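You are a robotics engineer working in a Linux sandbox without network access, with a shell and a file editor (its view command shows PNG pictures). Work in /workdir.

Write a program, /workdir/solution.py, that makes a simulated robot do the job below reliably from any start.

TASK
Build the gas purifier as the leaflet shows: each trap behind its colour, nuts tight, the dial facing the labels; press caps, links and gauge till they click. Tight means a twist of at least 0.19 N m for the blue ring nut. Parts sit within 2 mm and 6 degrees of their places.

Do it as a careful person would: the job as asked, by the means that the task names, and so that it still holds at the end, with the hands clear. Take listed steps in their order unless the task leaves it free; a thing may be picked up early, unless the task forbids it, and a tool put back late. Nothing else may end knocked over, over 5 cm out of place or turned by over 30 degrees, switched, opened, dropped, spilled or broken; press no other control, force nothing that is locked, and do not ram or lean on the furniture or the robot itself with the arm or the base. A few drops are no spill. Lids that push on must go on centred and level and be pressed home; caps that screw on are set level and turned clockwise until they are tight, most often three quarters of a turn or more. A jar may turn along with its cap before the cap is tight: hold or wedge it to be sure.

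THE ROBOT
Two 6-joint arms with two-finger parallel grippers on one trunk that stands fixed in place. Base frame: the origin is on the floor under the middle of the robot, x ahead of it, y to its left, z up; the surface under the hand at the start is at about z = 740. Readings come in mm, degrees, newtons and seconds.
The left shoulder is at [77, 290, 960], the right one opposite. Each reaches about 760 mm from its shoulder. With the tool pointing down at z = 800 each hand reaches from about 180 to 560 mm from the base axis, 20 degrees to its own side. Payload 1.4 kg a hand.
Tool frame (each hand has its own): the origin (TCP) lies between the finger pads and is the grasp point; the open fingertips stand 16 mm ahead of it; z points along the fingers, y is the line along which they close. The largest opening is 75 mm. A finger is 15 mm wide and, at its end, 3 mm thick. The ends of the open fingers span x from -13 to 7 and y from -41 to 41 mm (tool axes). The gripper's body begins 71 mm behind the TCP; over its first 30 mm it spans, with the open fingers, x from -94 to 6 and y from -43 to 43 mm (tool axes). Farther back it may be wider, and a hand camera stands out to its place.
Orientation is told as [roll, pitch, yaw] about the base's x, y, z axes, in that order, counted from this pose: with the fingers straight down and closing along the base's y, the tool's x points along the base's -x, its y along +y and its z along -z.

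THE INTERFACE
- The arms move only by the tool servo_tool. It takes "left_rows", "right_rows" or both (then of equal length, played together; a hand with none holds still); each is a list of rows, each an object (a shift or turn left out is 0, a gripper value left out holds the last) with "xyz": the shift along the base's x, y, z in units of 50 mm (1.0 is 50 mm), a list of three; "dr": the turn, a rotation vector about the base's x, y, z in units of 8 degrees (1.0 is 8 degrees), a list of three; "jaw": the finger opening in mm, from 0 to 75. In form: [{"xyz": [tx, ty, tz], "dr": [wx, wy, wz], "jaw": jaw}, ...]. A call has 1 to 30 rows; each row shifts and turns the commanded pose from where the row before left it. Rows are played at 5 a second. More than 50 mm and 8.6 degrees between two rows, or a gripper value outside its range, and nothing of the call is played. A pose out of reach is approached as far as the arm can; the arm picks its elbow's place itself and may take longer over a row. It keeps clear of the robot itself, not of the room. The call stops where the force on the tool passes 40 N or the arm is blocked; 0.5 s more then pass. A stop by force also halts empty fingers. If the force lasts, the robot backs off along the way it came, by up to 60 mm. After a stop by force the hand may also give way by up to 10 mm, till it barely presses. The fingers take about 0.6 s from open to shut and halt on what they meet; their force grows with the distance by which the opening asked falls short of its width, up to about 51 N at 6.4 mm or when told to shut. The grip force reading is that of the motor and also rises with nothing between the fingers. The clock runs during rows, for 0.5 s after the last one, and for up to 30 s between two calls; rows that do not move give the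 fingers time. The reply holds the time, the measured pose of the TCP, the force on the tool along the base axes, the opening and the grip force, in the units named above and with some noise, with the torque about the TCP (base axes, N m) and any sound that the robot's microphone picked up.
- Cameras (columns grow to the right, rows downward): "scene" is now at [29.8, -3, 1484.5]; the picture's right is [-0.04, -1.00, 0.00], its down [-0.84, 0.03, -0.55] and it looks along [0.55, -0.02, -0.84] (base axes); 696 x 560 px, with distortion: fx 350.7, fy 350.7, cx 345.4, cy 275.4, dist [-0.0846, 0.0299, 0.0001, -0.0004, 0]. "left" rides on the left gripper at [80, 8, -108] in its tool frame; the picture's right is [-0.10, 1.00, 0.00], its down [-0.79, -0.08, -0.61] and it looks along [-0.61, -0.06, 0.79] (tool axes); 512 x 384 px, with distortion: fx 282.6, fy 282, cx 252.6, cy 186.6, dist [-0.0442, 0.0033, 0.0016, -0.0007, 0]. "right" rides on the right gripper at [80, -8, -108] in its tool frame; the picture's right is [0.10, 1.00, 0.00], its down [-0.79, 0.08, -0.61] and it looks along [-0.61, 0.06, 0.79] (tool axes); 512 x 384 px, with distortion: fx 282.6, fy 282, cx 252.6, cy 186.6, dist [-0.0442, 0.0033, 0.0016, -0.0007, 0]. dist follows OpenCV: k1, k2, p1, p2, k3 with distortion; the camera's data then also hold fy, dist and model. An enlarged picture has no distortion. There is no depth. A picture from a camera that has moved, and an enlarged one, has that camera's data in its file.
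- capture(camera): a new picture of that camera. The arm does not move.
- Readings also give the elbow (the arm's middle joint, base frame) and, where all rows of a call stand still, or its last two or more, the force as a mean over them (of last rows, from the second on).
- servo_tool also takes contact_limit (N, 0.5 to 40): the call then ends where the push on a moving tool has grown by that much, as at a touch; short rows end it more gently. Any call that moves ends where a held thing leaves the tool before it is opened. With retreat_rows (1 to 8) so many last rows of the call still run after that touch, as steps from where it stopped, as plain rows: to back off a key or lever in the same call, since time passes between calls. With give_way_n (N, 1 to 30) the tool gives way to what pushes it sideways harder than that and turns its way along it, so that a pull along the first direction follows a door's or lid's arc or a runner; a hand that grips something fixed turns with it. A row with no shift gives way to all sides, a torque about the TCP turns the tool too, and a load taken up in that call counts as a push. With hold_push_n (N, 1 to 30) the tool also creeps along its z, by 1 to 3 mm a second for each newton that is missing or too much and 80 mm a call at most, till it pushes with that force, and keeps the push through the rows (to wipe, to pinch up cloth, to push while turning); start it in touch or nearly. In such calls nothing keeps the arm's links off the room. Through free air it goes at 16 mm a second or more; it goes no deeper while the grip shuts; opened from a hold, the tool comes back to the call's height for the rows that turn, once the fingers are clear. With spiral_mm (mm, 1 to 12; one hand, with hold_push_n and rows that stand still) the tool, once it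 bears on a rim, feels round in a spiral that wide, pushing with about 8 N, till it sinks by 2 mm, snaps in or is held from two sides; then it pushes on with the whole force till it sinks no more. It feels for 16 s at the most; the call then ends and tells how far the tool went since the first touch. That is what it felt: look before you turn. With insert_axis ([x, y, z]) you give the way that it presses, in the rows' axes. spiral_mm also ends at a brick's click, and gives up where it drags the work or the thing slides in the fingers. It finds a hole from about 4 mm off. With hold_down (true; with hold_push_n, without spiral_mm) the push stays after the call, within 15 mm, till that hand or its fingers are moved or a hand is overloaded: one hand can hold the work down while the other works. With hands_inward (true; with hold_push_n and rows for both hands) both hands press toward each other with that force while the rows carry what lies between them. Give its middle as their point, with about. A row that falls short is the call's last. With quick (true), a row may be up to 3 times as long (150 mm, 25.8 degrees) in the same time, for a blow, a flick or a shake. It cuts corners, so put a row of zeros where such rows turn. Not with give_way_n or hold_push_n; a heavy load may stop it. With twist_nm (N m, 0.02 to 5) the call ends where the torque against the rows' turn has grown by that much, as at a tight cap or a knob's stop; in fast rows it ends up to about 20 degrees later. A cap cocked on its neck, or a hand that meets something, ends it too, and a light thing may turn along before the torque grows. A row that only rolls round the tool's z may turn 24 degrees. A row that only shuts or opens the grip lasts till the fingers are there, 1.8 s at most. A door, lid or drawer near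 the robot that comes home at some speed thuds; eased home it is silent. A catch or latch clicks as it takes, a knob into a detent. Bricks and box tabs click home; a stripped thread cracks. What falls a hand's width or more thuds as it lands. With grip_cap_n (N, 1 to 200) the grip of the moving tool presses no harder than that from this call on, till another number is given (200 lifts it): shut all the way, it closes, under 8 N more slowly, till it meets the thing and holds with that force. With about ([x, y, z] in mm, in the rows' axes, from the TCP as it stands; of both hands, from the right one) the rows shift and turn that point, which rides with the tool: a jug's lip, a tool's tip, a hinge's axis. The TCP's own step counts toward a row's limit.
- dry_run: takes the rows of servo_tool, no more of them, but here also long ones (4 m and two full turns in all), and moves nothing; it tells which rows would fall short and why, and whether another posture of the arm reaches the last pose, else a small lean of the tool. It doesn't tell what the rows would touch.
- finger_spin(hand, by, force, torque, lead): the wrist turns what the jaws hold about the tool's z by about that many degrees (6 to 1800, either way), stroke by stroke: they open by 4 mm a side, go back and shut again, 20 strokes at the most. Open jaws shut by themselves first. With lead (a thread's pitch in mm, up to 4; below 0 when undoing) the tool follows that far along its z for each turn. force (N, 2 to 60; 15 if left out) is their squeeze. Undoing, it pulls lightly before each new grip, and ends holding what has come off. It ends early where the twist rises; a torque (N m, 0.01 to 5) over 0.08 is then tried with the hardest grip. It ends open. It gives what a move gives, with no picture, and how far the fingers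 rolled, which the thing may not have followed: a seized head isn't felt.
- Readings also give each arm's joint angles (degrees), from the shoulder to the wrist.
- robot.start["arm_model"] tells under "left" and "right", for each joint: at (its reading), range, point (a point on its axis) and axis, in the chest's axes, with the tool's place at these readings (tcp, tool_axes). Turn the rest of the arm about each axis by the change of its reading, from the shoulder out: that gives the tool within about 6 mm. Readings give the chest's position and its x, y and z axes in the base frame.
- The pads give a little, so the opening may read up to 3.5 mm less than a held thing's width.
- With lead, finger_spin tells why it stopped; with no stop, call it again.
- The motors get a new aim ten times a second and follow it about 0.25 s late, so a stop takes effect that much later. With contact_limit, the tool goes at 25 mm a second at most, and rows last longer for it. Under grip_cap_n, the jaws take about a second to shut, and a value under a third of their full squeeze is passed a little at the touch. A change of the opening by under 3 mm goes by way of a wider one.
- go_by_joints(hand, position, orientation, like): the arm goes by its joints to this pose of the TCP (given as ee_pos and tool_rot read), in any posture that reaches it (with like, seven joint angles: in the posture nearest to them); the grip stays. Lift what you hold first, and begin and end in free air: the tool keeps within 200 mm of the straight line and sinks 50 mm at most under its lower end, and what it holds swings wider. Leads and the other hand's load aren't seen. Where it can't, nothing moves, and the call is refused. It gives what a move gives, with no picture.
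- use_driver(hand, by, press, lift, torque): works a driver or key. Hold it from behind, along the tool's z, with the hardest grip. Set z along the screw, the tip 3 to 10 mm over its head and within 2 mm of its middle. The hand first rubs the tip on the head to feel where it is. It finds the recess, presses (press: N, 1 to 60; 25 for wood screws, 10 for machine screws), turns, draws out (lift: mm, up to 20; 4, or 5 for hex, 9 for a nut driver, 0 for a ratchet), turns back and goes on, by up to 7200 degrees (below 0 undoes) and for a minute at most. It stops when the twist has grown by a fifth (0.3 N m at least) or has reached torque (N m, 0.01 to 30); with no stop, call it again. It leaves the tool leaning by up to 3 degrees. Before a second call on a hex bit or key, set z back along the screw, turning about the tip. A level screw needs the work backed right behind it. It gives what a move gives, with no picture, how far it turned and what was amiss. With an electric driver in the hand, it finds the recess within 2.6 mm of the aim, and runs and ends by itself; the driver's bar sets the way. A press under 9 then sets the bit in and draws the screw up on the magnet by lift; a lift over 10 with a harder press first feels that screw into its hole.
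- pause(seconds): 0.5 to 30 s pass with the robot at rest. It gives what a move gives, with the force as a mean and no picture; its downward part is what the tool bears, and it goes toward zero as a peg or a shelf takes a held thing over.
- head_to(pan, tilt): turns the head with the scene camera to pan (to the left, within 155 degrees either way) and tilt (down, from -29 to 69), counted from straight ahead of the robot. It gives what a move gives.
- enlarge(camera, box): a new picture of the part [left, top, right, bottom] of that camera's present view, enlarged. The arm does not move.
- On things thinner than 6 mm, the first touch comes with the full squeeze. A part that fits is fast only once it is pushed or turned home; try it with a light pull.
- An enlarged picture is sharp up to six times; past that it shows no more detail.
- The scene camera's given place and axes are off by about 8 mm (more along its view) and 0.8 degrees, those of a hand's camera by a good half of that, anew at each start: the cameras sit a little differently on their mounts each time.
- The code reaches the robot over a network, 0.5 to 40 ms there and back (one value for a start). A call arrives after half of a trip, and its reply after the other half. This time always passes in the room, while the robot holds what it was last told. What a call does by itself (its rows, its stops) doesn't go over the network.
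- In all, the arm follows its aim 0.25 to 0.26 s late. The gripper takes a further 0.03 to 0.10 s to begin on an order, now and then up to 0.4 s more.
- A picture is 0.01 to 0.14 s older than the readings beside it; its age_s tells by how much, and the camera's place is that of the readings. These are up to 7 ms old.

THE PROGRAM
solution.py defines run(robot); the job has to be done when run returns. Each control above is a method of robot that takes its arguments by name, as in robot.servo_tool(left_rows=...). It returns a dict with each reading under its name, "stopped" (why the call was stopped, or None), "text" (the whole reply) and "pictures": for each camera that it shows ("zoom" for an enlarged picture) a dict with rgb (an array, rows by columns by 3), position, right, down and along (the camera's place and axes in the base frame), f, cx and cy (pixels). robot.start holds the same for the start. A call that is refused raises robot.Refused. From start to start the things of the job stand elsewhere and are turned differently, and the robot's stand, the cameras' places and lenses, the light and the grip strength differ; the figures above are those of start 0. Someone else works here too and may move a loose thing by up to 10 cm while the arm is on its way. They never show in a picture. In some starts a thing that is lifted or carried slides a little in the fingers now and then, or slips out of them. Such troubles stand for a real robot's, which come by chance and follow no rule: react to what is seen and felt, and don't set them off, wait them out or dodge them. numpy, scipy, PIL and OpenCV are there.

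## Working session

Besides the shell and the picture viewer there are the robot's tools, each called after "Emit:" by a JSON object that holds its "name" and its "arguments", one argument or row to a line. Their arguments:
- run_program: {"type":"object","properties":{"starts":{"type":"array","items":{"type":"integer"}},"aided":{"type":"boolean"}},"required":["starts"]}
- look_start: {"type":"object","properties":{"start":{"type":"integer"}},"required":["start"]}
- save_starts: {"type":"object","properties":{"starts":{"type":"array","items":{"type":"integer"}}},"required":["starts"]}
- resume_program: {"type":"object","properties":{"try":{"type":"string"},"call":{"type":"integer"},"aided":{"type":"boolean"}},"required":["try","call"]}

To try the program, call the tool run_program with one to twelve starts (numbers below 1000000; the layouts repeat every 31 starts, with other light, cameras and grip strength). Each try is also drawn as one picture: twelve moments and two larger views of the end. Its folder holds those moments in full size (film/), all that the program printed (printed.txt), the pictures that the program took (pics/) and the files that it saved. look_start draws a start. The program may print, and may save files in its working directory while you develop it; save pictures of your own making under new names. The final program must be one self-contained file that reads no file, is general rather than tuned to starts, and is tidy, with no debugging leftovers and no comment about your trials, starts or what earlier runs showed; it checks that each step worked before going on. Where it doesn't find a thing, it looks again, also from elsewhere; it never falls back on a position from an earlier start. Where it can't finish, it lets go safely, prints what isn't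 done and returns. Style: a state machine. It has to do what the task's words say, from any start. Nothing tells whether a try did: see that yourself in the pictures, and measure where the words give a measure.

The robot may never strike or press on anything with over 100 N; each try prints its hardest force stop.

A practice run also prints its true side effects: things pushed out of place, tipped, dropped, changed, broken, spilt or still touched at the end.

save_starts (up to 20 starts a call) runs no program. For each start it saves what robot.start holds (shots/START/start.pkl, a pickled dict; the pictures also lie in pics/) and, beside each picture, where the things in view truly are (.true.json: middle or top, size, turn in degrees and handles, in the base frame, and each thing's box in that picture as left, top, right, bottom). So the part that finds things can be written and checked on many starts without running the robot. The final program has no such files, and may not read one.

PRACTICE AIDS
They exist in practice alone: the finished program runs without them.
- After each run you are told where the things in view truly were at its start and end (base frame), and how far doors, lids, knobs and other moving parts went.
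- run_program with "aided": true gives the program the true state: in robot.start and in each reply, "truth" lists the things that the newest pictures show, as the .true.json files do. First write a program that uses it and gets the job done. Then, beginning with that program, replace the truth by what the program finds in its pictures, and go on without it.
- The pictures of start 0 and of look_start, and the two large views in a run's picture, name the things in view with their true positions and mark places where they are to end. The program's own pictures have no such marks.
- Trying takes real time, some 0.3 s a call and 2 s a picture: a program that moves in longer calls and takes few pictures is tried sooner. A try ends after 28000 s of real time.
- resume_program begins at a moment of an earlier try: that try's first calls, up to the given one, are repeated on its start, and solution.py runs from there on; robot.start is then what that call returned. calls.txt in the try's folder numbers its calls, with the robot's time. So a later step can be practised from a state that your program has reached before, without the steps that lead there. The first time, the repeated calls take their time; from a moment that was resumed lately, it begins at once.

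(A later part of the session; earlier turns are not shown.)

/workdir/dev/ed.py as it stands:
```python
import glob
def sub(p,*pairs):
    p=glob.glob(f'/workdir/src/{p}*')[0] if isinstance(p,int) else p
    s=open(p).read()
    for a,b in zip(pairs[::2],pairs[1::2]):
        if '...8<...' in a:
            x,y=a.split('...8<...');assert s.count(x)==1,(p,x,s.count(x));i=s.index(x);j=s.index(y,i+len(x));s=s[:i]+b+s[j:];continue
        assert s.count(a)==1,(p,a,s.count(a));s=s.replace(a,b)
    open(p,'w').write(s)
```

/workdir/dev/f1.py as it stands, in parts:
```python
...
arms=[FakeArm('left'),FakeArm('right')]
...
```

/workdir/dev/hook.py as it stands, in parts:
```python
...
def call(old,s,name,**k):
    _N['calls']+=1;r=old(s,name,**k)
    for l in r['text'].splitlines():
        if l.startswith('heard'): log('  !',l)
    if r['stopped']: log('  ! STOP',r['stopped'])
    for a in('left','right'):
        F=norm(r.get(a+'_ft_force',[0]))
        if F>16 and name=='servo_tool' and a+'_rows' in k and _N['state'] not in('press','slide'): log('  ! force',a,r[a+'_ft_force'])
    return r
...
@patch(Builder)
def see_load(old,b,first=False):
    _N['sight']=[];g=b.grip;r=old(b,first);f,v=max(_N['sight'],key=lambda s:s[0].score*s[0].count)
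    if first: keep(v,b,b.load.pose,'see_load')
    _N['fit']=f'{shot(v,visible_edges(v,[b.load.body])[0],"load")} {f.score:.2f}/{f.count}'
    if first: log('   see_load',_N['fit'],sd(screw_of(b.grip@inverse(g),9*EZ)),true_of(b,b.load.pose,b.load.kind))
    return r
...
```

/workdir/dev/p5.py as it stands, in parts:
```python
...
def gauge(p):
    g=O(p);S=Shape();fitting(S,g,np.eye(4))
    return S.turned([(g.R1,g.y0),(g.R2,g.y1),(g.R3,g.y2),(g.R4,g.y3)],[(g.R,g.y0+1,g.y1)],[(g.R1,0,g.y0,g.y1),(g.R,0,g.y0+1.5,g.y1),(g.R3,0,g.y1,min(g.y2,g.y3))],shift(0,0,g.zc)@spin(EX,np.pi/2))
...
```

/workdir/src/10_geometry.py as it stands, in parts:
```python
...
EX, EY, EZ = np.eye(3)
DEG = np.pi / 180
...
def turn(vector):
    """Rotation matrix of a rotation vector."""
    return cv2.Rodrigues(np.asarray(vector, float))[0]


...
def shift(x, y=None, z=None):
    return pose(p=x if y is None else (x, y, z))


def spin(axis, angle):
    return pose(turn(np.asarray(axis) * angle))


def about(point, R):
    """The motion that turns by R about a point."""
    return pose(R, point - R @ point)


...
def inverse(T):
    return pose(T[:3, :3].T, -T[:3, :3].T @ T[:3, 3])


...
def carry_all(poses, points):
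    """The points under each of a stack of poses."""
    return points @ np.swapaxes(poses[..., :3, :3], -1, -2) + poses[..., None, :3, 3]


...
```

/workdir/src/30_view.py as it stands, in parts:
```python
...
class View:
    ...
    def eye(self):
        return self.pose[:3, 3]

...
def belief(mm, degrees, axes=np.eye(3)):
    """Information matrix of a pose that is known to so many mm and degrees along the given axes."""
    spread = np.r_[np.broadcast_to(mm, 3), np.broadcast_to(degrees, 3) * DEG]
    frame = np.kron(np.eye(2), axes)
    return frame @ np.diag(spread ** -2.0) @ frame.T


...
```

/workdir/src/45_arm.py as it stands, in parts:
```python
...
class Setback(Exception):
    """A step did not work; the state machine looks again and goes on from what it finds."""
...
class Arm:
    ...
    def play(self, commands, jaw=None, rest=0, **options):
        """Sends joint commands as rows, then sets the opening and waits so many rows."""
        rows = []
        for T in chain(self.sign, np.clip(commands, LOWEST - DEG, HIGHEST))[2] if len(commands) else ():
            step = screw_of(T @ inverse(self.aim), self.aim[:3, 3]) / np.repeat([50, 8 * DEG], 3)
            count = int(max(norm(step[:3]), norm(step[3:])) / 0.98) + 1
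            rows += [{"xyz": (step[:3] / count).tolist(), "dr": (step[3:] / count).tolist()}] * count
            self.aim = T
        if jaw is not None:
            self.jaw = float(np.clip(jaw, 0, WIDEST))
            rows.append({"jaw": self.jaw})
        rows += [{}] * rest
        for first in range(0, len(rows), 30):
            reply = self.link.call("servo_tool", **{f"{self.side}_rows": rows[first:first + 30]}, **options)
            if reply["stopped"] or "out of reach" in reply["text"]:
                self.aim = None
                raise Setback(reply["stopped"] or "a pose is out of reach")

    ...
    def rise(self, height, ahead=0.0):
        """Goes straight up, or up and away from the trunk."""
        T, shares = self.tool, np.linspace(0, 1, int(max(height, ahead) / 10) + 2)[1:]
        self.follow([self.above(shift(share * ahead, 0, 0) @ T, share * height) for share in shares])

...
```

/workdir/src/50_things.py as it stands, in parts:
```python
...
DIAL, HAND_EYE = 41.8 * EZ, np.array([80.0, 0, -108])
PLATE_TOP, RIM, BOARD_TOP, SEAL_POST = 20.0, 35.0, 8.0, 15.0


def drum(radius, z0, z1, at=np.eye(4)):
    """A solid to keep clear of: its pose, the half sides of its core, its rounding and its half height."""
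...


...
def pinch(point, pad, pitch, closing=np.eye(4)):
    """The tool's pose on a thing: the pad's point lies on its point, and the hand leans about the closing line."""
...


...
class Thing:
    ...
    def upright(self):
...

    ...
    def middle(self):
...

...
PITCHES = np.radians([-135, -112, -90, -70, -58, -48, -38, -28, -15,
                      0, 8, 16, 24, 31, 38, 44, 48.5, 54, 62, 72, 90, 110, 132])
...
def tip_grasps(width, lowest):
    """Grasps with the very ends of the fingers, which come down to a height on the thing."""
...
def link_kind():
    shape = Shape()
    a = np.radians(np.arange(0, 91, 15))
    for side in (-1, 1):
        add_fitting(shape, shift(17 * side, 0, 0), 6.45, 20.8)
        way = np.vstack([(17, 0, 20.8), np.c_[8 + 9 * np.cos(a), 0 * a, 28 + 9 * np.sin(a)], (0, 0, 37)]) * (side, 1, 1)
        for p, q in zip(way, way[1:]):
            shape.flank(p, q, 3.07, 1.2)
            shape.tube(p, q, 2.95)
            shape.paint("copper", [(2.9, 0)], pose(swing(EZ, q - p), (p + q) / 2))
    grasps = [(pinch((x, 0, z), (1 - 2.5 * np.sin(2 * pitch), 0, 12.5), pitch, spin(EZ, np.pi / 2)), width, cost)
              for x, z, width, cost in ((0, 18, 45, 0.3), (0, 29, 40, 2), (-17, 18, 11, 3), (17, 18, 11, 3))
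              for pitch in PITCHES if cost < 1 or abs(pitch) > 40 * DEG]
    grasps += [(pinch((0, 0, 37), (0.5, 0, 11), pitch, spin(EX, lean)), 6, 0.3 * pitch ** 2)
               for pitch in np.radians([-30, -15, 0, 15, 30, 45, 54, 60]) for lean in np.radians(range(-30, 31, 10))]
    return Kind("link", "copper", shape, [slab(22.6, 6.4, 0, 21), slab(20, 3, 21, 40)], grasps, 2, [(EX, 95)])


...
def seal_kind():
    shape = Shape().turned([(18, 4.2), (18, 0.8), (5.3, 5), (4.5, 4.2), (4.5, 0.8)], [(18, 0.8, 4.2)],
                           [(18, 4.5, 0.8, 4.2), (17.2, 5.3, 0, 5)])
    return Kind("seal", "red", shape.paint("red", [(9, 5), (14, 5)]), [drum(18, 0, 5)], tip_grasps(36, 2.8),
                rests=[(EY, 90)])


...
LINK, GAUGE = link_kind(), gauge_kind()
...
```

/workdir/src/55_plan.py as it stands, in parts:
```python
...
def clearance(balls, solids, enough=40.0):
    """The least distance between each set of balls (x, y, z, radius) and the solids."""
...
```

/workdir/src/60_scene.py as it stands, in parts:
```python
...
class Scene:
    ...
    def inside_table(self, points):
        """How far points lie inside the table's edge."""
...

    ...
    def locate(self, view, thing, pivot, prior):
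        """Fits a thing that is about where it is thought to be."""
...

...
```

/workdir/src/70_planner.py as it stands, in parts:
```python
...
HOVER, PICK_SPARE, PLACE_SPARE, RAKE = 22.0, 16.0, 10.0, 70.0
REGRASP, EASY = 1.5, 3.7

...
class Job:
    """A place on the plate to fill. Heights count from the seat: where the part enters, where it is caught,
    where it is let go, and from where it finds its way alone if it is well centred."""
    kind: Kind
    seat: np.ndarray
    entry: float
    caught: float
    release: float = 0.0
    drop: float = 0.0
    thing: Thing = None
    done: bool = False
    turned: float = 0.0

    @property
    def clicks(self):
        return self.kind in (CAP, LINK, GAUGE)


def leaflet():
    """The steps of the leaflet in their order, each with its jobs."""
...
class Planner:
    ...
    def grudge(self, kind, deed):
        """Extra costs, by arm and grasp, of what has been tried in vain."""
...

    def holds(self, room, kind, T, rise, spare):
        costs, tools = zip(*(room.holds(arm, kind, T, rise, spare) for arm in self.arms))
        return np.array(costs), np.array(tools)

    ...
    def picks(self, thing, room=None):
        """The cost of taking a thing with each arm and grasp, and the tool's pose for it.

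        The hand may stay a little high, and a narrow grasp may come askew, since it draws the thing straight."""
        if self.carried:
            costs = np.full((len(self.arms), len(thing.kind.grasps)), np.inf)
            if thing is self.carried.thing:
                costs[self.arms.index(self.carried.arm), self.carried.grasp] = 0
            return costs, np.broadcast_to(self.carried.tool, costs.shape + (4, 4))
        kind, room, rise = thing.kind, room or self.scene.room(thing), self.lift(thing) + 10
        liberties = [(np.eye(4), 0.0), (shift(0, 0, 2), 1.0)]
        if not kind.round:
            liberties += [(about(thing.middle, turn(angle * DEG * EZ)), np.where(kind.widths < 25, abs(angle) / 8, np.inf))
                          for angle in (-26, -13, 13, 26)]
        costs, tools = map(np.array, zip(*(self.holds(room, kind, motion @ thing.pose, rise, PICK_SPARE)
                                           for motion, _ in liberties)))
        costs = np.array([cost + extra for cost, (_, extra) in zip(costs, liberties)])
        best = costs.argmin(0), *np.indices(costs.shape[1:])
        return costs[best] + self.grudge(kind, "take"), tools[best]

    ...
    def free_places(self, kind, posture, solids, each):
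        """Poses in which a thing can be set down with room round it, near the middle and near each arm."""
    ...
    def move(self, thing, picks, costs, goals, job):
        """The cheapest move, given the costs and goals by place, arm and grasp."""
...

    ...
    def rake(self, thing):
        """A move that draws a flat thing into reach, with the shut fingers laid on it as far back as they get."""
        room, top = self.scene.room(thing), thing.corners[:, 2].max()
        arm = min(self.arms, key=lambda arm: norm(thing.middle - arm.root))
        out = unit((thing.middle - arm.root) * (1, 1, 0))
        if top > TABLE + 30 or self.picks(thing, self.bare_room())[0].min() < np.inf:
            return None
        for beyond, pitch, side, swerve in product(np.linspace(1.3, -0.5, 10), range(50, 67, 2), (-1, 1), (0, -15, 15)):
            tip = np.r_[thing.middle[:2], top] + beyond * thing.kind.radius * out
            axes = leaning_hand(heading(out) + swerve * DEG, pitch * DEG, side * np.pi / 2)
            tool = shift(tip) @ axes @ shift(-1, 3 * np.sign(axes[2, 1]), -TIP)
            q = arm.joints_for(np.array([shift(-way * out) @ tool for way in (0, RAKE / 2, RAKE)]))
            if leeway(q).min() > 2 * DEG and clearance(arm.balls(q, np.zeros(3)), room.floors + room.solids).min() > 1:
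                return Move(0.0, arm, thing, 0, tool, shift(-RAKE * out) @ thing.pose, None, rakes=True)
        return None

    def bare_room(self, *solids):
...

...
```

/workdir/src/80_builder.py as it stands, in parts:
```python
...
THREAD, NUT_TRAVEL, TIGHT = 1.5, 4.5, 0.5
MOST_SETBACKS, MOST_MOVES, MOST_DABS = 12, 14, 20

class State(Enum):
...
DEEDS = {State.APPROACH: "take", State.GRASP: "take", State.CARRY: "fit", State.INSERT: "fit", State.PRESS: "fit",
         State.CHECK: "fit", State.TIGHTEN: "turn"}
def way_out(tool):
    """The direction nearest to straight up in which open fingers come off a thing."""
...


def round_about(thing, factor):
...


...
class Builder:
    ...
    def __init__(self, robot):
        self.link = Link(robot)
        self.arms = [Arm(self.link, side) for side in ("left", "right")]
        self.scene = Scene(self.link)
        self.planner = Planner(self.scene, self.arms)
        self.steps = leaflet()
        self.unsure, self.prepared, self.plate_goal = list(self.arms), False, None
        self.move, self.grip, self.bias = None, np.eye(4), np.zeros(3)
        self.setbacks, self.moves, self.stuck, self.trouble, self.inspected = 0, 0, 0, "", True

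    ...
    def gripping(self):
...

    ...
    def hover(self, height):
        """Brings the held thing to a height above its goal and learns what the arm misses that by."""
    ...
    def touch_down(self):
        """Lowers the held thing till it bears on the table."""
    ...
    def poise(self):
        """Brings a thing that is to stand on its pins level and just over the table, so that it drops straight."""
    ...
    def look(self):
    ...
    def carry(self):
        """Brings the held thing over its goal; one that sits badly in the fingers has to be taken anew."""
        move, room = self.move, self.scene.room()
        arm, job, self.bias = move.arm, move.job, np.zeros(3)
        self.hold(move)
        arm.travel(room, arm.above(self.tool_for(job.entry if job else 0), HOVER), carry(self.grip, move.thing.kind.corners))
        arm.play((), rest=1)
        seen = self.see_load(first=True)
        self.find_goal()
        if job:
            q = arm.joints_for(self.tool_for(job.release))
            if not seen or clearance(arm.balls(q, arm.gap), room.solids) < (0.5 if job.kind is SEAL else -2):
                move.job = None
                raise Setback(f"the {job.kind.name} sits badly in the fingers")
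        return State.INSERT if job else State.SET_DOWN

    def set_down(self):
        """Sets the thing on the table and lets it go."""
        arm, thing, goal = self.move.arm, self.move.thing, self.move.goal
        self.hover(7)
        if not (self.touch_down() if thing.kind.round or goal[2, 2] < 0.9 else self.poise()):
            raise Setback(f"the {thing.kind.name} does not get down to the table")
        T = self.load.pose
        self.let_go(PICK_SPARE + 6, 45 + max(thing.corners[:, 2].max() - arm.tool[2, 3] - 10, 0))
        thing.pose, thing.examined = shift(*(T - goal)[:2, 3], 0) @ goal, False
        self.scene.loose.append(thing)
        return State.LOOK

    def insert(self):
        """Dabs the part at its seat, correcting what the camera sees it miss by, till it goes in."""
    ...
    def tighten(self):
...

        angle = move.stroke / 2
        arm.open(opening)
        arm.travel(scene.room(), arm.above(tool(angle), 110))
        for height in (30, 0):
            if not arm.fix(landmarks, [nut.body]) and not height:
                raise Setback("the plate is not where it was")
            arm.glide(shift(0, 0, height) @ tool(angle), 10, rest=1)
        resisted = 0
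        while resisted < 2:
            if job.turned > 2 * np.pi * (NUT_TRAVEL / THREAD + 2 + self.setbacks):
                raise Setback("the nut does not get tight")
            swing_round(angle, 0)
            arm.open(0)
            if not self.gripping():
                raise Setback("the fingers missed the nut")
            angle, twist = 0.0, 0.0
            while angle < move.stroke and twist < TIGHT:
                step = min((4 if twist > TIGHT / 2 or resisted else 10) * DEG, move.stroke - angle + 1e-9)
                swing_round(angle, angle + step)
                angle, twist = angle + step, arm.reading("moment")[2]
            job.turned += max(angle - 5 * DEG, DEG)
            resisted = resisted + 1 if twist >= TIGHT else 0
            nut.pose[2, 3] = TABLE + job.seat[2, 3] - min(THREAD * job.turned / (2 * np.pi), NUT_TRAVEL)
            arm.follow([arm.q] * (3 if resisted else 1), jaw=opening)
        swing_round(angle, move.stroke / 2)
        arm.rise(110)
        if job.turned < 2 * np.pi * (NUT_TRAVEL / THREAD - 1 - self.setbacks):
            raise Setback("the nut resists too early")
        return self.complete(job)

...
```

View /tmp/a.jpg

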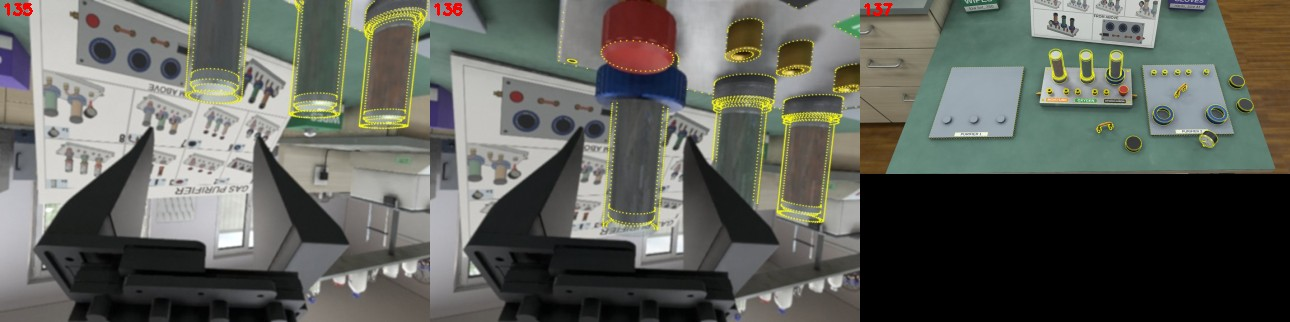

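```bash
cd /workdir && sed -n '1,54p;84,437p' src/60_scene.py | grep -v '^$'
```

```text
# ---------------------------------------------------------------- finding the things
STOCK = {SEAL: 3, **{trap: 1 for trap in TRAPS}, SLEEVE: 3, NUT: 3, CAP: 3, LINK: 2, GAUGE: 1}
CELL, REACH, SHARP_FOCUS = 3.0, 880.0, 1300.0
def best_of(things, count=1):
    return sorted(things, key=lambda thing: -thing.merit)[:count]
def grid(reach, step, rise=0.0):
    ticks = [step * np.arange(-(size // step), size // step + 1) for size in (reach, reach, rise)]
    return np.stack(np.meshgrid(*ticks), -1).reshape(-1, 3)
def top_down(view, mask, low, high, z, cell):
    """A mask of the view as seen from straight above a level: rows along x, columns along y."""
    xs, ys = (np.arange(low[i], high[i], cell) for i in range(2))
    points = np.stack(np.meshgrid(xs, ys, [z], indexing="ij"), -1)[:, :, 0]
    return cv2.remap(np.uint8(255) * (mask > 0), view.project(points).astype(np.float32), None, cv2.INTER_NEAREST)
def cover(mask, view, points, value, width=0):
    """Fills the outline of the points in a mask of the view."""
    if (carry(inverse(view.pose), points)[:, 2] > 20).all():
        hull = cv2.convexHull(view.project(points).astype(np.int32))
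        cv2.fillConvexPoly(mask, hull, value)
        cv2.polylines(mask, [hull], True, value, max(width, 1))
class Scene:
    """Where the table, the plate, the boards and the parts are, as far as the cameras have shown it."""
    def __init__(self, link):
        self.link = link
        self.head, self.view, self.earlier, self.correction = None, None, None, np.eye(4)
        self.outline, self.low, self.high = np.zeros((4, 3)), np.zeros(2), np.zeros(2)
        self.plate, self.boards, self.furniture = None, [], []
        self.loose, self.held, self.fitted, self.suspects = [], [], [], []
    def things(self, *without):
        return [thing for thing in [self.plate, *self.boards, *self.loose, *self.fitted] if thing and thing not in without]
    def landmarks(self, *without):
        return [thing.body for thing in self.things(*without)]
    def screens(self, view, thing):
        """The bodies that may hide a thing."""
        ray = unit(thing.middle - view.eye)
        return [other.body for other in self.things(thing)
                if norm(np.cross(other.middle - view.eye, ray)) < other.kind.radius + thing.kind.radius]
        for board in self.boards[:thing.kind is SEAL]:
            for post, *_ in board.solids[1:]:
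                floor[norm((thing.middle + steps - post[:3, 3])[:, :2], axis=1) < 12] = TABLE + SEAL_POST
        return shift(steps[np.argmax((points[..., 2] - floor).min(1) > -0.1)]) @ thing.pose
    # ---- recognising one thing
    def paint_share(self, view, thing, screens):
        """The share of a thing's visible surface that has its colour, less that of the colour all round it."""
        shares = []
        for colour, points in thing.kind.shape.paints.items():
            points = carry(thing.pose, points)
            points = points[view.shows(points)]
            for shape, T in [thing.body, *screens, *view.screens]:
                points = points[~shape.hides(carry(inverse(T), points), carry(inverse(T), view.eye))]
            cols, rows = view.project(points).round().astype(int).T
            shares += [view.colours[colour][rows, cols]] * bool(len(points))
        if not shares:
            return 0.5
        share = np.average([np.mean(seen) for seen in shares], weights=[min(len(seen), 8) for seen in shares])
        grown = view.project(thing.corners + 4 * unit(thing.corners - thing.middle))
        hull = cv2.convexHull(grown.astype(np.float32))[:, 0]
        halo = view.on_level(np.vstack([np.linspace(a, b, int(norm(b - a) / 2) + 1, endpoint=False)
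                                        for a, b in zip(hull, np.roll(hull, 1, 0))]), TABLE)
        cols, rows = view.project(halo[view.shows(halo) & (self.inside_table(halo) > 6)]).round().astype(int).T
        spill = 1.5 * view.colours[thing.kind.colour][rows, cols].sum()
        spill += 4 * (thing.kind is GAUGE) * view.colours["copper"][rows, cols].sum()
        return share * (1 - (not thing.kind.shape.clear) * spill / len(halo))
    def match(self, views, thing, lean=0.03):
        """Fits a thing's pose to the views, letting it lean by so many degrees, and notes its merit from 0 to 1."""
        screens = [self.screens(view, thing) for view in views]
        prior = belief((5, 5, 0.1 + 0.3 * lean * (len(views) > 1)), (lean, lean, 12))
        if thing.kind.round:
            prior = prior + belief(1e3, (1e3, 1e3, 0.5), thing.pose[:3, :3])
        for widths in ((4, 2), (1.5, 0.9)):
            sightings = [(view, *visible_edges(view, [thing.body], near)) for view, near in zip(views, screens)]
            fit = align(sightings, thing.middle, prior, widths=widths)
            thing.pose = fit.motion @ thing.pose
            if thing.kind in STOCK and len(views) == 1:
                thing.pose = self.settled(views[0], thing)
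        if len(views) > 1:
            fit.score = np.mean([align([sighting], thing.middle, belief(1, 0.3), fit.motion, (2, 0.9)).score
                                 for sighting in sightings])
        painted = np.mean([self.paint_share(view, thing, near) for view, near in zip(views, screens)])
        seen = np.sqrt(fit.count / (sum(len(visible_edges(view.whole, [thing.body])[0]) for view in views) + 10))
        thing.merit = fit.score * seen * (0.2 + 0.8 * painted) * thing.likelihood
        return thing
    def guesses(self, views, kind, poses, shifts):
        """A thing for each pose, with the shift that suits it best; the likeliest first."""
        found = []
        for T in poses:
            votes = np.zeros(len(shifts))
            for view in views:
                points, tangents = visible_edges(view.whole, [(kind.shape, T)])
                if len(points) > 20:
                    tinted = view.tinted(kind.colour, carry(T, kind.shape.paints[kind.colour][::2]), shifts)
                    votes += view.votes(points, tangents, shifts) * (0.3 + tinted ** 2)
            found.append(Thing(kind, shift(shifts[votes.argmax()]) @ T, votes.max()))
        return best_of(found, len(found))
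    def recognise(self, views, kind, spots, count):
        """The best fitting things of a kind near spots of the first view."""
        view, postures = views[0], kind.postures(7)
        anchor, reach = kind.middle, 40 if kind is SLEEVE else 0.6 * kind.radius
        if kind is PLATE:
            anchor, reach = np.array([*KNOB, 44]), 8
        if kind in BOARDS:
            postures, reach = [spin(EZ, angle * DEG) for angle in np.arange(-4.5, 5, 1.5)], 60
        crowds = []
        for spot in spots:
            poses = []
            for T in postures:
                height = carry(T, anchor)[2] - (kind in STOCK) * carry(T, kind.corners)[:, 2].min()
                floor = self.floor(view.on_level([spot], TABLE + 4 + height))[0]
                poses.append(shift(view.on_level(spot, floor + height) - carry(T, anchor)) @ T)
            crowd = self.guesses(views, kind, poses, grid(reach, 2.5))
            many = 3 if kind in (LINK, GAUGE) else 1
            crowds.append(crowd[:5 * many] + [thing for thing in crowd[5 * many:] if thing.upright][:many])
        crowds.sort(key=lambda crowd: -crowd[0].merit * (0.6 if kind in STOCK and not self.plausible(crowd[0]) else 1))
        crowds = [[thing for thing in crowd if thing.merit >= 0.65 * abs(crowd[0].merit)] for crowd in crowds[:count]]
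        return [best for crowd in crowds
                for best in best_of([self.match(views, thing) for thing in crowd])]
    def leaning(self, views, thing):
        """The thing, or one that fits clearly better because it leans on something."""
        kind, tried = thing.kind, [copy(thing)]
        shifts = grid(7.5, 2.5, 12.5 * (len(views) > 1))
        ray = thing.middle - views[0].eye
        shifts[:, :2] += shifts[:, 2:] * ray[:2] / ray[2]
        for base in [thing.pose, thing.reversed][:1 if kind in (SEAL, LINK) else 2]:
            tried += self.guesses(views, kind, [base @ tilt for tilt in kind.tilts()], shifts)[:3]
        return best_of([self.match(views, other, 10) for other in tried] + [thing])[0]
    # ---- searching a picture
    def spots(self, view, mask, size, count, brink=False):
        """The places where a mask is densest over the table or its brink, on the scale of so many mm."""
        low, high = self.low - 60, (REACH, self.high[1] + 60)
        above = top_down(view, mask, low, high, TABLE, CELL)
        inside = self.inside_table(np.insert(low + CELL * np.stack(np.indices(above.shape), -1), 2, TABLE, -1))
        above[((inside > 9) == brink) | (inside < -36)] = 0
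        for T, half_x, half_y, *_ in self.furniture:
            foot = (rectangle(*T[:2, 3], half_x + 9, half_y + 9, TABLE)[:, :2] - low) / CELL
            cv2.fillConvexPoly(above, foot[:, ::-1].astype(np.int32), 0)
        above = cv2.GaussianBlur(above.astype(np.float32), (0, 0), size / CELL, borderType=cv2.BORDER_CONSTANT)
        rows, cols = np.nonzero((above == cv2.dilate(above, np.ones((9, 9)))) & (above > 8))
        order = np.argsort(-above[rows, cols])[:count]
        return view.project(np.c_[low + CELL * np.c_[rows, cols][order], np.full(len(order), TABLE)])
    def unexplained(self, view, changed):
        """The part of a picture that shows no known thing, nor the edge of a board or of the table."""
        free = np.full(view.rgb.shape[:2], 255, np.uint8)
        width = int(3 * view.f / (view.eye[2] - TABLE))
        def trace(points, tangents, thickness):
            ends = np.stack([view.project(points + side * 3 * tangents) for side in (-1, 1)], 1)
            cv2.polylines(free, ends.astype(np.int32), False, 0, thickness)
        rim = Shape()
        rim.loop(self.outline, 6)
        trace(*visible_edges(view, [(rim, np.eye(4))]), 3 * width)
        for board in self.boards:
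            trace(*visible_edges(view, [board.body]), width)
            cover(free, view, carry(board.pose, rectangle(-117, 0, 6, 45, BOARD_TOP)), 0, width)
        for T, half_x, half_y, rounding, half_z in self.furniture + self.plate.solids:
            size = np.array([half_x + rounding, half_y + rounding, half_z])
            cover(free, view, carry(T, block(-size, size)), 0, width)
        free |= changed
        pixels = np.argwhere(free[4::8, 4::8])[:, ::-1] * 8 + 4
        for shape, T in view.screens:
            ends = carry(inverse(T), view.eye + 2000 * view.rays(pixels))
            for col, row in pixels[shape.hides(ends, carry(inverse(T), view.eye), 2)]:
                free[row - 4:row + 4, col - 4:col + 4] = 0
        for thing in self.loose + self.fitted:
            if thing.kind.shape.clear:
                trace(*visible_edges(view, [thing.body]), width)
            else:
                cover(free, view, thing.corners, 0, width)
        return free
    def plausible(self, thing):
        """Whether a thing would be over the table and not inside another."""
        core = np.insert(carry(thing.pose, thing.kind.core), 3, 0.2 * thing.kind.middle[2], 1)
        return self.inside_table(thing.middle) > -5 and clearance(core, self.room(thing, *self.boards).solids) > -1
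    def hints(self, view, kind, thorough):
        """The spots of a picture where a part of a kind may be."""
        if kind.shape.clear:
            edgy = cv2.resize(cv2.inRange(norm(view.field, axis=2), 0.12, 9), view.size)
            grey = (view.colours["clear"] > view.colours["black"]) * view.free
            for board in self.boards:
                cover(grey, view, board.corners, 0)
            return np.vstack([self.spots(view, edgy, 14, 26), self.spots(view, grey, 14, 8),
                              self.spots(view, edgy, 14, 6 * thorough, True)])
        coloured = view.colours[kind.colour] * view.free
        spots = [self.spots(view, coloured, 8, 2 * STOCK[kind] + 6), self.spots(view, coloured, 8, 4 * thorough, True)]
        if kind is GAUGE and thorough:
            spots.append(self.spots(view, view.colours["copper"] * view.free, 5, 3))
        return np.vstack(spots)
    def search(self, whole, changed=0):
        """Adds the missing parts that a picture shows, the plainest ones first; returns what it only hints at."""
        found = []
        for least in (0.42, 0.3, 0.18):
            if not self.missing():
                break
            view, found = whole.only(self.unexplained(whole, changed)), []
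            for kind in self.missing():
                spots = self.hints(view, kind, least < 0.4)
                found += self.recognise([view], kind, spots, STOCK[kind] + (7 if kind.shape.clear else 2) + (least < 0.2))
            found = [self.leaning([view], thing) if 0.6 * least < thing.merit < 0.55 and not thing.kind.shape.clear
                     else thing for thing in found]
            for thing in best_of(found, len(found)):
                if thing.merit > least and thing.kind in self.missing() and self.plausible(thing):
                    self.loose.append(thing)
        return best_of([thing for thing in found if thing.kind in self.missing() and thing not in self.loose], len(found))
    def find_table(self, view):
        low, cell = np.array([60.0, -900]), 2.0
        above = top_down(view, view.colours["table"], low, (1300, 900), TABLE, cell)
        above = cv2.morphologyEx(above, cv2.MORPH_OPEN, np.ones((8, 8)))
        _, labels, stats, _ = cv2.connectedComponentsWithStats(cv2.morphologyEx(above, cv2.MORPH_CLOSE, np.ones((31, 31))))
        if len(stats) < 2:
            raise Setback("no table in view")
        cells = np.argwhere(labels == 1 + stats[1:, cv2.CC_STAT_AREA].argmax())
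        corners = low + cell * cv2.boxPoints(cv2.minAreaRect(cells))
        self.outline = np.c_[corners, np.full(4, TABLE)]
        self.low, self.high = corners.min(0), corners.max(0)
    def find_furniture(self, view):
        """Fences off the big things that stand at the back of the table, from their feet on."""
        cell, strip = 4.0, 8
        other = 255 - top_down(view, view.colours["table"], self.low, self.high, TABLE, cell)
        for thing in self.things():
            outline = view.on_level(view.project(thing.corners), TABLE)[:, :2]
            hull = cv2.convexHull(((outline - self.low) / cell)[:, ::-1].astype(np.int32))
            cv2.fillConvexPoly(other, hull, 0)
        other = cv2.morphologyEx(cv2.medianBlur(other, 13), cv2.MORPH_OPEN, np.ones((21, 21)), borderValue=0)
        self.furniture = []
        for first in range(0, other.shape[1], strip):
            rows = np.flatnonzero(other[:, first:first + strip].any(1))
            if len(rows):
                x, y = self.low + cell * np.array([rows[0], first + strip / 2])
                self.furniture.append(slab(200, cell * strip / 2, TABLE, TABLE + 300, shift(x + 198, y, 0)))
    def find_plate(self, view):
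        """The plate's pose, found from its red knob."""
        bare = copy(self)
        bare.plate, bare.boards, bare.fitted = None, [], []
        for plate in best_of(bare.recognise([view], PLATE, self.spots(view, view.colours["red"], 6, 8), 2)):
            if plate.merit > 0.22:
                return plate.pose
        raise Setback("the plate is not in view")
    def follow_plate(self, view):
        """How the plate has moved, with all that is built on it."""
        built, pivot = self.landmarks(*self.loose, *self.boards), self.plate.middle
        for mm, angles, least in (5, [0], 0.54), (40, range(-60, 61, 3), 0.33):
            fits = []
            for turning in [about(pivot, turn(angle * DEG * EZ)) for angle in angles]:
                edges = visible_edges(view, [(shape, turning @ T) for shape, T in built])
                fit = seek([(view, *edges)], pivot, belief((mm, mm, 0.001), (0.001, 0.001, 1.5)), 2)
                fits.append((fit.score, fit.motion @ turning))
            self.plate.merit, motion = max(fits, key=lambda fit: fit[0])
            if self.plate.merit > least:
                return motion
        return self.find_plate(view) @ inverse(self.plate.pose)
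    def find_boards(self, view):
        light = view.colours["light"].astype(np.uint8)
        cover(light, view, self.plate.corners, 0)
        found = [self.recognise([view], kind, self.spots(view, light, 60, 5), 4) for kind in BOARDS]
        pairs = [[a, b] for a in found[0] for b in found[1] if norm(a.middle - b.middle) > 225]
        self.boards = max(pairs, key=lambda pair: pair[0].merit + pair[1].merit, default=[])
    def level(self, view):
        """Corrects the head camera's height and tilt, so that the plate and the boards lie flat on the table."""
        information, pull = belief((0.01, 0.01, 12), (1, 1, 0.001)), np.zeros(6)
        for thing in self.things():
            fit = align([(view, *visible_edges(view, [thing.body]))], thing.middle, belief(20, 2), widths=(4, 2, 1, 1))
            weight = np.linalg.inv(np.linalg.inv(fit.information)[2:5, 2:5] + np.diag([0.7, 0.1 * DEG, 0.1 * DEG]) ** 2)
            rates = np.eye(6)
            rates[:3, 3:] = np.cross(np.eye(3), thing.middle - view.eye).T
            information += rates[2:5].T @ weight @ rates[2:5]
            pull -= rates[2:5].T @ weight @ screw_of(fit.motion, thing.middle)[2:5]
            thing.pose = fit.motion @ thing.pose
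        motion = screw(np.linalg.solve(information, pull), view.eye)
        for thing in self.things():
            T = motion @ thing.pose
            thing.pose = shift(*T[:2, 3], TABLE) @ spin(EZ, heading(T[:, 0]))
        view.pose, self.correction = motion @ view.pose, motion @ self.correction
    # ---- the head camera
    def photograph(self, screens=()):
        """Takes a sharp picture of the table, put together from enlarged parts."""
        head, scale = self.head, SHARP_FOCUS / self.head.f
        area = head.project(block((*self.low, TABLE), (REACH, self.high[1], TABLE + 70))).clip(0, head.size - 1)
        first, span = area.min(0), np.ptp(area, axis=0)
        counts = np.ceil(span * scale / (0.85 * head.size))
        middles = first + span * (np.argwhere(np.ones(counts.astype(int))) + 0.5) / counts
        tiles = [self.link.zoom("scene", head.pose, [head.eye + 100 * ray], scale) for ray in head.rays(middles)]
        width, height = (span * scale).astype(int) // 2 * 2
        right, down, along, position = head.given[:3].T
        cx, cy = (head.centre - first) * scale
        self.view = view = View(dict(rgb=np.zeros((height, width, 3), np.uint8), f=SHARP_FOCUS, cx=cx, cy=cy,
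                                     right=right, down=down, along=along, position=position))
        for tile in [head] + tiles:
            warp = view.lens @ view.given[:3, :3].T @ tile.given[:3, :3] @ np.linalg.inv(tile.lens)
            cv2.warpPerspective(tile.rgb, warp, (width, height), view.rgb, cv2.INTER_CUBIC, cv2.BORDER_TRANSPARENT)
        view.pose, view.screens = head.pose, list(screens)
        return view
    def survey(self):
        """Finds the table and all that is big on it."""
        self.link.call("head_to", pan=0, tilt=58)
        self.head, self.correction = self.link.zoom("scene", np.eye(4), [EZ], 1), np.eye(4)
        self.plate, self.boards, self.furniture = None, [], []
        self.find_table(self.head)
        view = self.photograph()
        self.plate = Thing(PLATE, self.find_plate(view))
        self.level(view)
        self.find_boards(view)
        self.level(view)
        self.head.pose = self.correction @ self.head.given
        self.find_table(self.head)
        self.find_furniture(self.head)
    def update(self, screens):
        """Looks whether all is still where it was and, if no arm screens the view, searches for what is not."""
        view = self.photograph(screens)
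        motion = self.follow_plate(view)
        for thing in [self.plate, *self.fitted]:
            thing.pose = motion @ thing.pose
        if min((self.match([view], board).merit for board in self.boards), default=0) < 0.15:
            self.boards = []
            self.find_boards(view)
        self.loose = [thing for thing in self.loose if self.still_there(view, thing)]
        if screens:
            return
        small = cv2.blur(view.rgb, (5, 5))[::2, ::2]
        changed = cv2.absdiff(small, small if self.earlier is None else self.earlier).max(2) > 14
        changed = cv2.morphologyEx(np.uint8(255) * changed, cv2.MORPH_OPEN, np.ones((3, 3)))
        changed = cv2.resize(cv2.dilate(changed, np.ones((11, 11))), view.size, interpolation=cv2.INTER_NEAREST)
        self.suspects = self.search(view, changed)
        if self.earlier is None or not self.missing():
            self.earlier = small.copy()
    def still_there(self, view, thing):
        """Checks a loose thing against a new picture and follows a small move; a hidden one counts as there."""
        seen = [len(visible_edges(view, [thing.body], screens)[0]) for screens in (self.screens(view, thing), ())]
        if seen[0] < max(0.4 * seen[1], 40):
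            return True
        before, pixel = thing.pose, view.project(thing.middle)
        self.match([view], thing)
        if norm(view.project(thing.middle) - pixel) < 2 and not thing.upright:
            thing.pose = before
        return thing.merit > 0.2
    # ---- a hand's camera
    def locate(self, view, thing, pivot, prior):
        """Fits a thing that is about where it is thought to be."""
        return seek([(view, *visible_edges(view, [thing.body], self.screens(view, thing)))], pivot, prior)
    def find_flange(self, view, thing):
        """Turns a tube end for end if the picture shows its flange at the other end."""
        def support(T):
            points, tangents = visible_edges(view, [(thing.kind.shape, T)], self.screens(view, thing))
            fit = seek([(view, points, tangents)], thing.middle, belief((3, 3, 1.2), 2.5))
            rim = norm(carry(inverse(T), points)[:, :2], axis=1) > thing.kind.girth - 1
            flange = align([(view, points[rim], tangents[rim])], thing.middle, belief(1, 0.3), fit.motion, (2, 1))
            return fit.score + flange.score + 0.05 * T[2, 2]
        if support(thing.reversed) > support(thing.pose):
            lean, thing.pose = thing.lean, thing.reversed
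            if lean < 2 * DEG:
                thing.pose = about(thing.middle, thing.righting) @ thing.pose
    def reconsider(self, view, thing):
        """Settles how a thing lies, from the head's picture and a hand's together."""
        views = [self.view, view]
        self.loose.remove(thing)
        found = self.recognise(views, thing.kind, [self.view.project(thing.middle)], 1) + [self.match(views, copy(thing))]
        best = self.leaning(views, best_of(found)[0])
        self.loose.append(thing)
        if best.lean < 7 * DEG and not np.ptp(self.floor(best.corners)):
            best.pose = about(best.middle, best.righting) @ best.pose
        if abs((self.settled(self.view, best) - best.pose)[2, 3]) < 5:
            best.pose = self.settled(self.view, best)
        thing.pose = min((best.pose @ T for T in thing.kind.turns), key=lambda T: norm(T[:3, :3] - thing.pose[:3, :3]))
        thing.merit = best.merit
```

```bash
cd /workdir && rm -rf /tmp/src_bak_0030 && cp -r src /tmp/src_bak_0030 && PYTHONPATH=dev python3 - <<'E'
from ed import sub
sub(50,'''    grasps = [(pinch((x, 0, z), (1 - 2.5...8<...    grasps += [(pinch((0, 0, 37), (0.5''','''    grasps = [(pinch((x, 0, 18), (1 - 2.5 * np.sin(2 * pitch), 0, 12.5), pitch, spin(EZ, np.pi / 2)), width, cost)
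              for x, width, cost in ((0, 45, 0.3), (-17, 11, 3), (17, 11, 3))
              for pitch in PITCHES if cost < 1 or abs(pitch) > 40 * DEG]
    grasps += [(pinch((0, 0, 37), (1 + 3 * np.sin(pitch), 0, 14.5), pitch, spin(EX, LINK_LYING * DEG) @ spin(EZ, half)), 6, 2)
               for pitch in PITCHES[np.abs(PITCHES) < 50 * DEG] for half in (0, np.pi)]
''','[(EX, 95)])','[(EX, LINK_LYING)])',
'PLATE_TOP, RIM, BOARD_TOP, SEAL_POST = 20.0, 35.0, 8.0, 15.0\n','PLATE_TOP, RIM, BOARD_TOP, SEAL_POST = 20.0, 35.0, 8.0, 15.0\nLINK_LYING, LINK_PROPPED = 101.5, 78.0\n',
'tip_grasps(36, 2.8)','tip_grasps(36, 2.1)')
sub(55,'''        best = costs.argmin(0)''','''        able = costs < np.inf
        sight = carry_all(tools[able], np.outer(np.linspace(0.35, 0.85, 6), HAND_EYE))
        costs[able] += 2 * (clearance(np.insert(sight, 3, 0, 2), self.solids, 10) < 6)
        best = costs.argmin(0)''')
sub(70,'''    def stopovers(self...8<...    def move(self''','''    def props(self, solids):
        """Poses in which a link lies with its bow on a board's edge: from flat on the floor, no hand gets it upright."""
        posture = spin(EX, LINK_PROPPED * DEG)
        posture = shift(0, 33, -carry(posture, LINK.corners)[:, 2].min()) @ posture
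        poses = [board.pose @ spin(EZ, side * np.pi / 2) @ shift(along, board.solids[0][2 - side % 2] - 0.7, 0) @ posture
                 for board, side, along in product(self.scene.boards, range(4), (-80, -27, 27, 80))]
        return [T for T in poses if self.scene.inside_table(T[:3, 3]) > 30
                and clearance(np.insert(carry(T, LINK.core), 3, LINK.girth, 1), solids) > 14]

    def stopovers(self, thing, rests, fence=(), each=2):
        """The costs of setting a thing down at free places with each arm and grasp, and its poses there."""
        kind, room, up = thing.kind, self.scene.room(thing), shift(0, 0, 1.5)
        solids = [*room.solids, *fence, *self.shunned]
        postures = [spin(EZ, angle * DEG) @ rest for rest in rests
                    for angle in range(0, 1 if kind.round and abs(rest[2, 2]) > 0.99 else 360, 45)]
        poses = [T for posture in postures for T in self.free_places(kind, posture, solids, each)]
        poses = poses + (self.props(solids) if kind is LINK and len(rests) > 1 else []) or [up]
        costs, tools = map(np.array, zip(*(self.holds(room, kind, up @ T, 45, PICK_SPARE + 4) for T in poses)))
        costs[[Thing(kind, T).on_pins for T in poses]] += WOBBLY
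        return costs + self.grudge(kind, "put"), inverse(up) @ tools @ np.linalg.inv(kind.grasps)

''','REGRASP, EASY = 1.5, 3.7','REGRASP, WOBBLY, EASY = 1.5, 1.0, 3.7',
'self.picks(thing, self.bare_room())[0].min() < np.inf:\n            return None','self.picks(thing)[0].min() < np.inf:\n            return None')
sub(50,'''    @property
    def righting''','''    @property
    def on_pins(self):
        return self.upright and self.kind in (LINK, GAUGE)

    @property
    def righting''')
sub(45,'''if reply["stopped"] or "out of reach" in reply["text"]:''','''if reply["stopped"] or len(commands) and "out of reach" in reply["text"]:''')
sub(80,'''        """Counts a setback and makes the grasp or the place...8<...        return State.RECOVER if''','''        """Counts a setback and makes the grasp that led to it dearer."""
        self.trouble, self.inspected = str(setback), state is State.INSPECT
        self.setbacks, self.stuck = self.setbacks + 1, self.stuck + 1 if state is State.RECOVER else 0
        if state in DEEDS:
            self.move.thing.examined = False
            self.planner.resent(self.move, DEEDS[state])
''','''        self.hover(7)
        if not (self.touch_down() if thing.kind.round or goal[2, 2] < 0.9 else self.poise()):''','''        self.planner.resent(self.move, "put")
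        self.planner.shunned.append(drum(10, -50, 50, shift(goal[:3, 3])))
        self.hover(7)
        if not (self.poise() if Thing(thing.kind, goal).on_pins else self.touch_down()):''',
'"""Sets the thing on the table and lets it go."""','"""Sets the thing on the table and lets it go; should that be needed again, it is done another way."""',
'''    def see_load(self...8<...    def find_goal''','''    def see_load(self, anew=False):
        """Measures how the held thing sits in the fingers; anew, it may have slid down, or rolled if it is the gauge."""
        thing, tool = self.load, self.move.arm.tool
        if not self.gripping():
            raise Setback(f"the {thing.kind.name} has slipped")
        view = self.move.arm.look(round_about(thing, 1.45 if anew else 1.3))
        guesses = [(thing.pose, (1.5, 0.3, 1.5), (1, 1.5, 0.3), 0)]
        if anew:
            guesses = [(thing.pose @ about(DIAL, turn(roll * DEG * EY)), (2.5, 0.5, 2.5), (4, 4, 1.5), (roll / 100) ** 2)
                       for roll in (range(-24, 25, 6) if thing.kind is GAUGE else [0])]
            guesses += [(shift(-slip * way_out(tool)) @ thing.pose, (5, 0.5, 6), (4, 15, 3), 0.07)
                        for slip in np.arange(0, 0.7 * thing.kind.middle[2], 8)]
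        found = []
        for T, mm, degrees, handicap in guesses:
            fit = self.scene.locate(view, Thing(thing.kind, T), carry(tool, 9 * EZ), belief(mm, degrees, tool[:3, :3]))
            found.append(((fit.score - 0.2 - handicap) * fit.count, fit.score, fit.motion @ T))
        _, score, T = max(found, key=lambda entry: entry[0])
        if not anew and score < 0.75 * self.likeness:
            return self.see_load(anew=True)
        if anew:
            self.likeness = score
        if score > 0.25:
            self.grip = inverse(tool) @ T
        return score > 0.25

''','self.see_load(first=True)','self.see_load(anew=True)',
'self.move, self.grip, self.bias = None, np.eye(4), np.zeros(3)','self.move, self.grip, self.likeness, self.bias = None, np.eye(4), 0.0, np.zeros(3)',
'''        resisted = 0
        while resisted < 2:
''','''        resisted, strokes = 0, 0
        while resisted < 2 and strokes < MOST_STROKES:
''','''            resisted = resisted + 1 if twist >= TIGHT else 0
''','''            resisted, strokes = resisted + 1 if twist >= TIGHT else 0, strokes + 1
''','''        arm.rise(110)
''','''        arm.rise(110)
        if resisted < 2:
            return State.LOOK
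''','MOST_SETBACKS, MOST_MOVES, MOST_DABS = 12, 14, 20','MOST_SETBACKS, MOST_MOVES, MOST_DABS, MOST_STROKES = 12, 16, 20, 30')
sub(70,'''    def holds(self, room''','''    def resent(self, move, deed):
        self.grudge(move.thing.kind, deed)[self.arms.index(move.arm), move.grasp] += 0.6

    def holds(self, room''')
E
sed -i 's/def see_load(old,b,first=False):/def see_load(old,b,anew=False):\n    first=anew/' dev/hook.py
sed -i "s/    if r\['stopped'\]: log('  ! STOP',r\['stopped'\])/&\n    for l in r['text'].splitlines():\n        if 'out of reach' in l: log('  ! REACH',l[:300])/" dev/hook.py
cat dev/f2.py; grep -h "stroke" runs/039_*/log.txt | sed 's/.*stroke//' | sort -n | uniq -c | tr '\n' ' '
```

```text
from lib import *
from f1 import arms,pitch_of
import time
def one(n):
    sc,_,_=saved_scene(n,pics=False);pl=Planner(sc,arms);t0=time.process_time();out=f'{n} h{pl.hardship(sc.plate.pose,99):.1f}:'
    goal=pl.plate_goal()
    while goal is not None:
        m=pl.drag(goal)
        if not m: out+=' NODRAG';break
        if m.thing.kind is SOCKET: out+=f' DRAG{m.arm.side[0]} {screw_of(goal@inverse(sc.plate.pose),sc.plate.middle)[[0,1,5]]} h{pl.hardship(goal,99):.1f}';sc.plate.pose=goal;break
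        out+=' A'+m.thing.kind.name;m.thing.pose=m.goal
    while m:=pl.fetch_early(): out+=' E'+m.thing.kind.name;m.thing.pose=m.goal
    for step in leaflet():
        for job in sorted(step,key=lambda j:-(sc.plate.pose@j.seat)[0,3]):
            for k in range(5):
                m=pl.fit(job);u=''
                if not m: m=pl.unblock(job);u='U'
                if not m: out+=f' FAIL {job.kind.name}'+str([(t.middle.round().tolist(),float(pl.picks(t)[0].min().round(1))) for t in sc.loose if t.kind is job.kind]);break
                G=m.thing.kind.grasps[m.grasp];u+="RAKE"*m.rakes
                if u or k>1 or m.goal[2,2]<.9 or m.cost>11: out+=f' {u}{m.thing.kind.name[:3]}{m.arm.side[0].upper()}{pitch_of(m.tool):.0f}>{pitch_of(m.goal@G):.0f}'+(f'({m.cost:.0f})' if m.job else '~' if m.goal[2,2]>.99 else '_')
                m.thing.pose=m.goal
                if m.job: sc.loose.remove(m.thing);sc.fitted.append(m.thing);break
    return out+f' {time.process_time()-t0:.0f}s'
if __name__=='__main__':
    import multiprocessing as mp
    with mp.Pool(2) as p:
        for o in p.imap(one,[int(a) for a in sys.argv[1:]] or range(31)): print(o,flush=True)
      2 15       3 20       5 25       6 30       1 35       1 40       1 50       1 55       1 60       2 70       4 85      10 90 
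```

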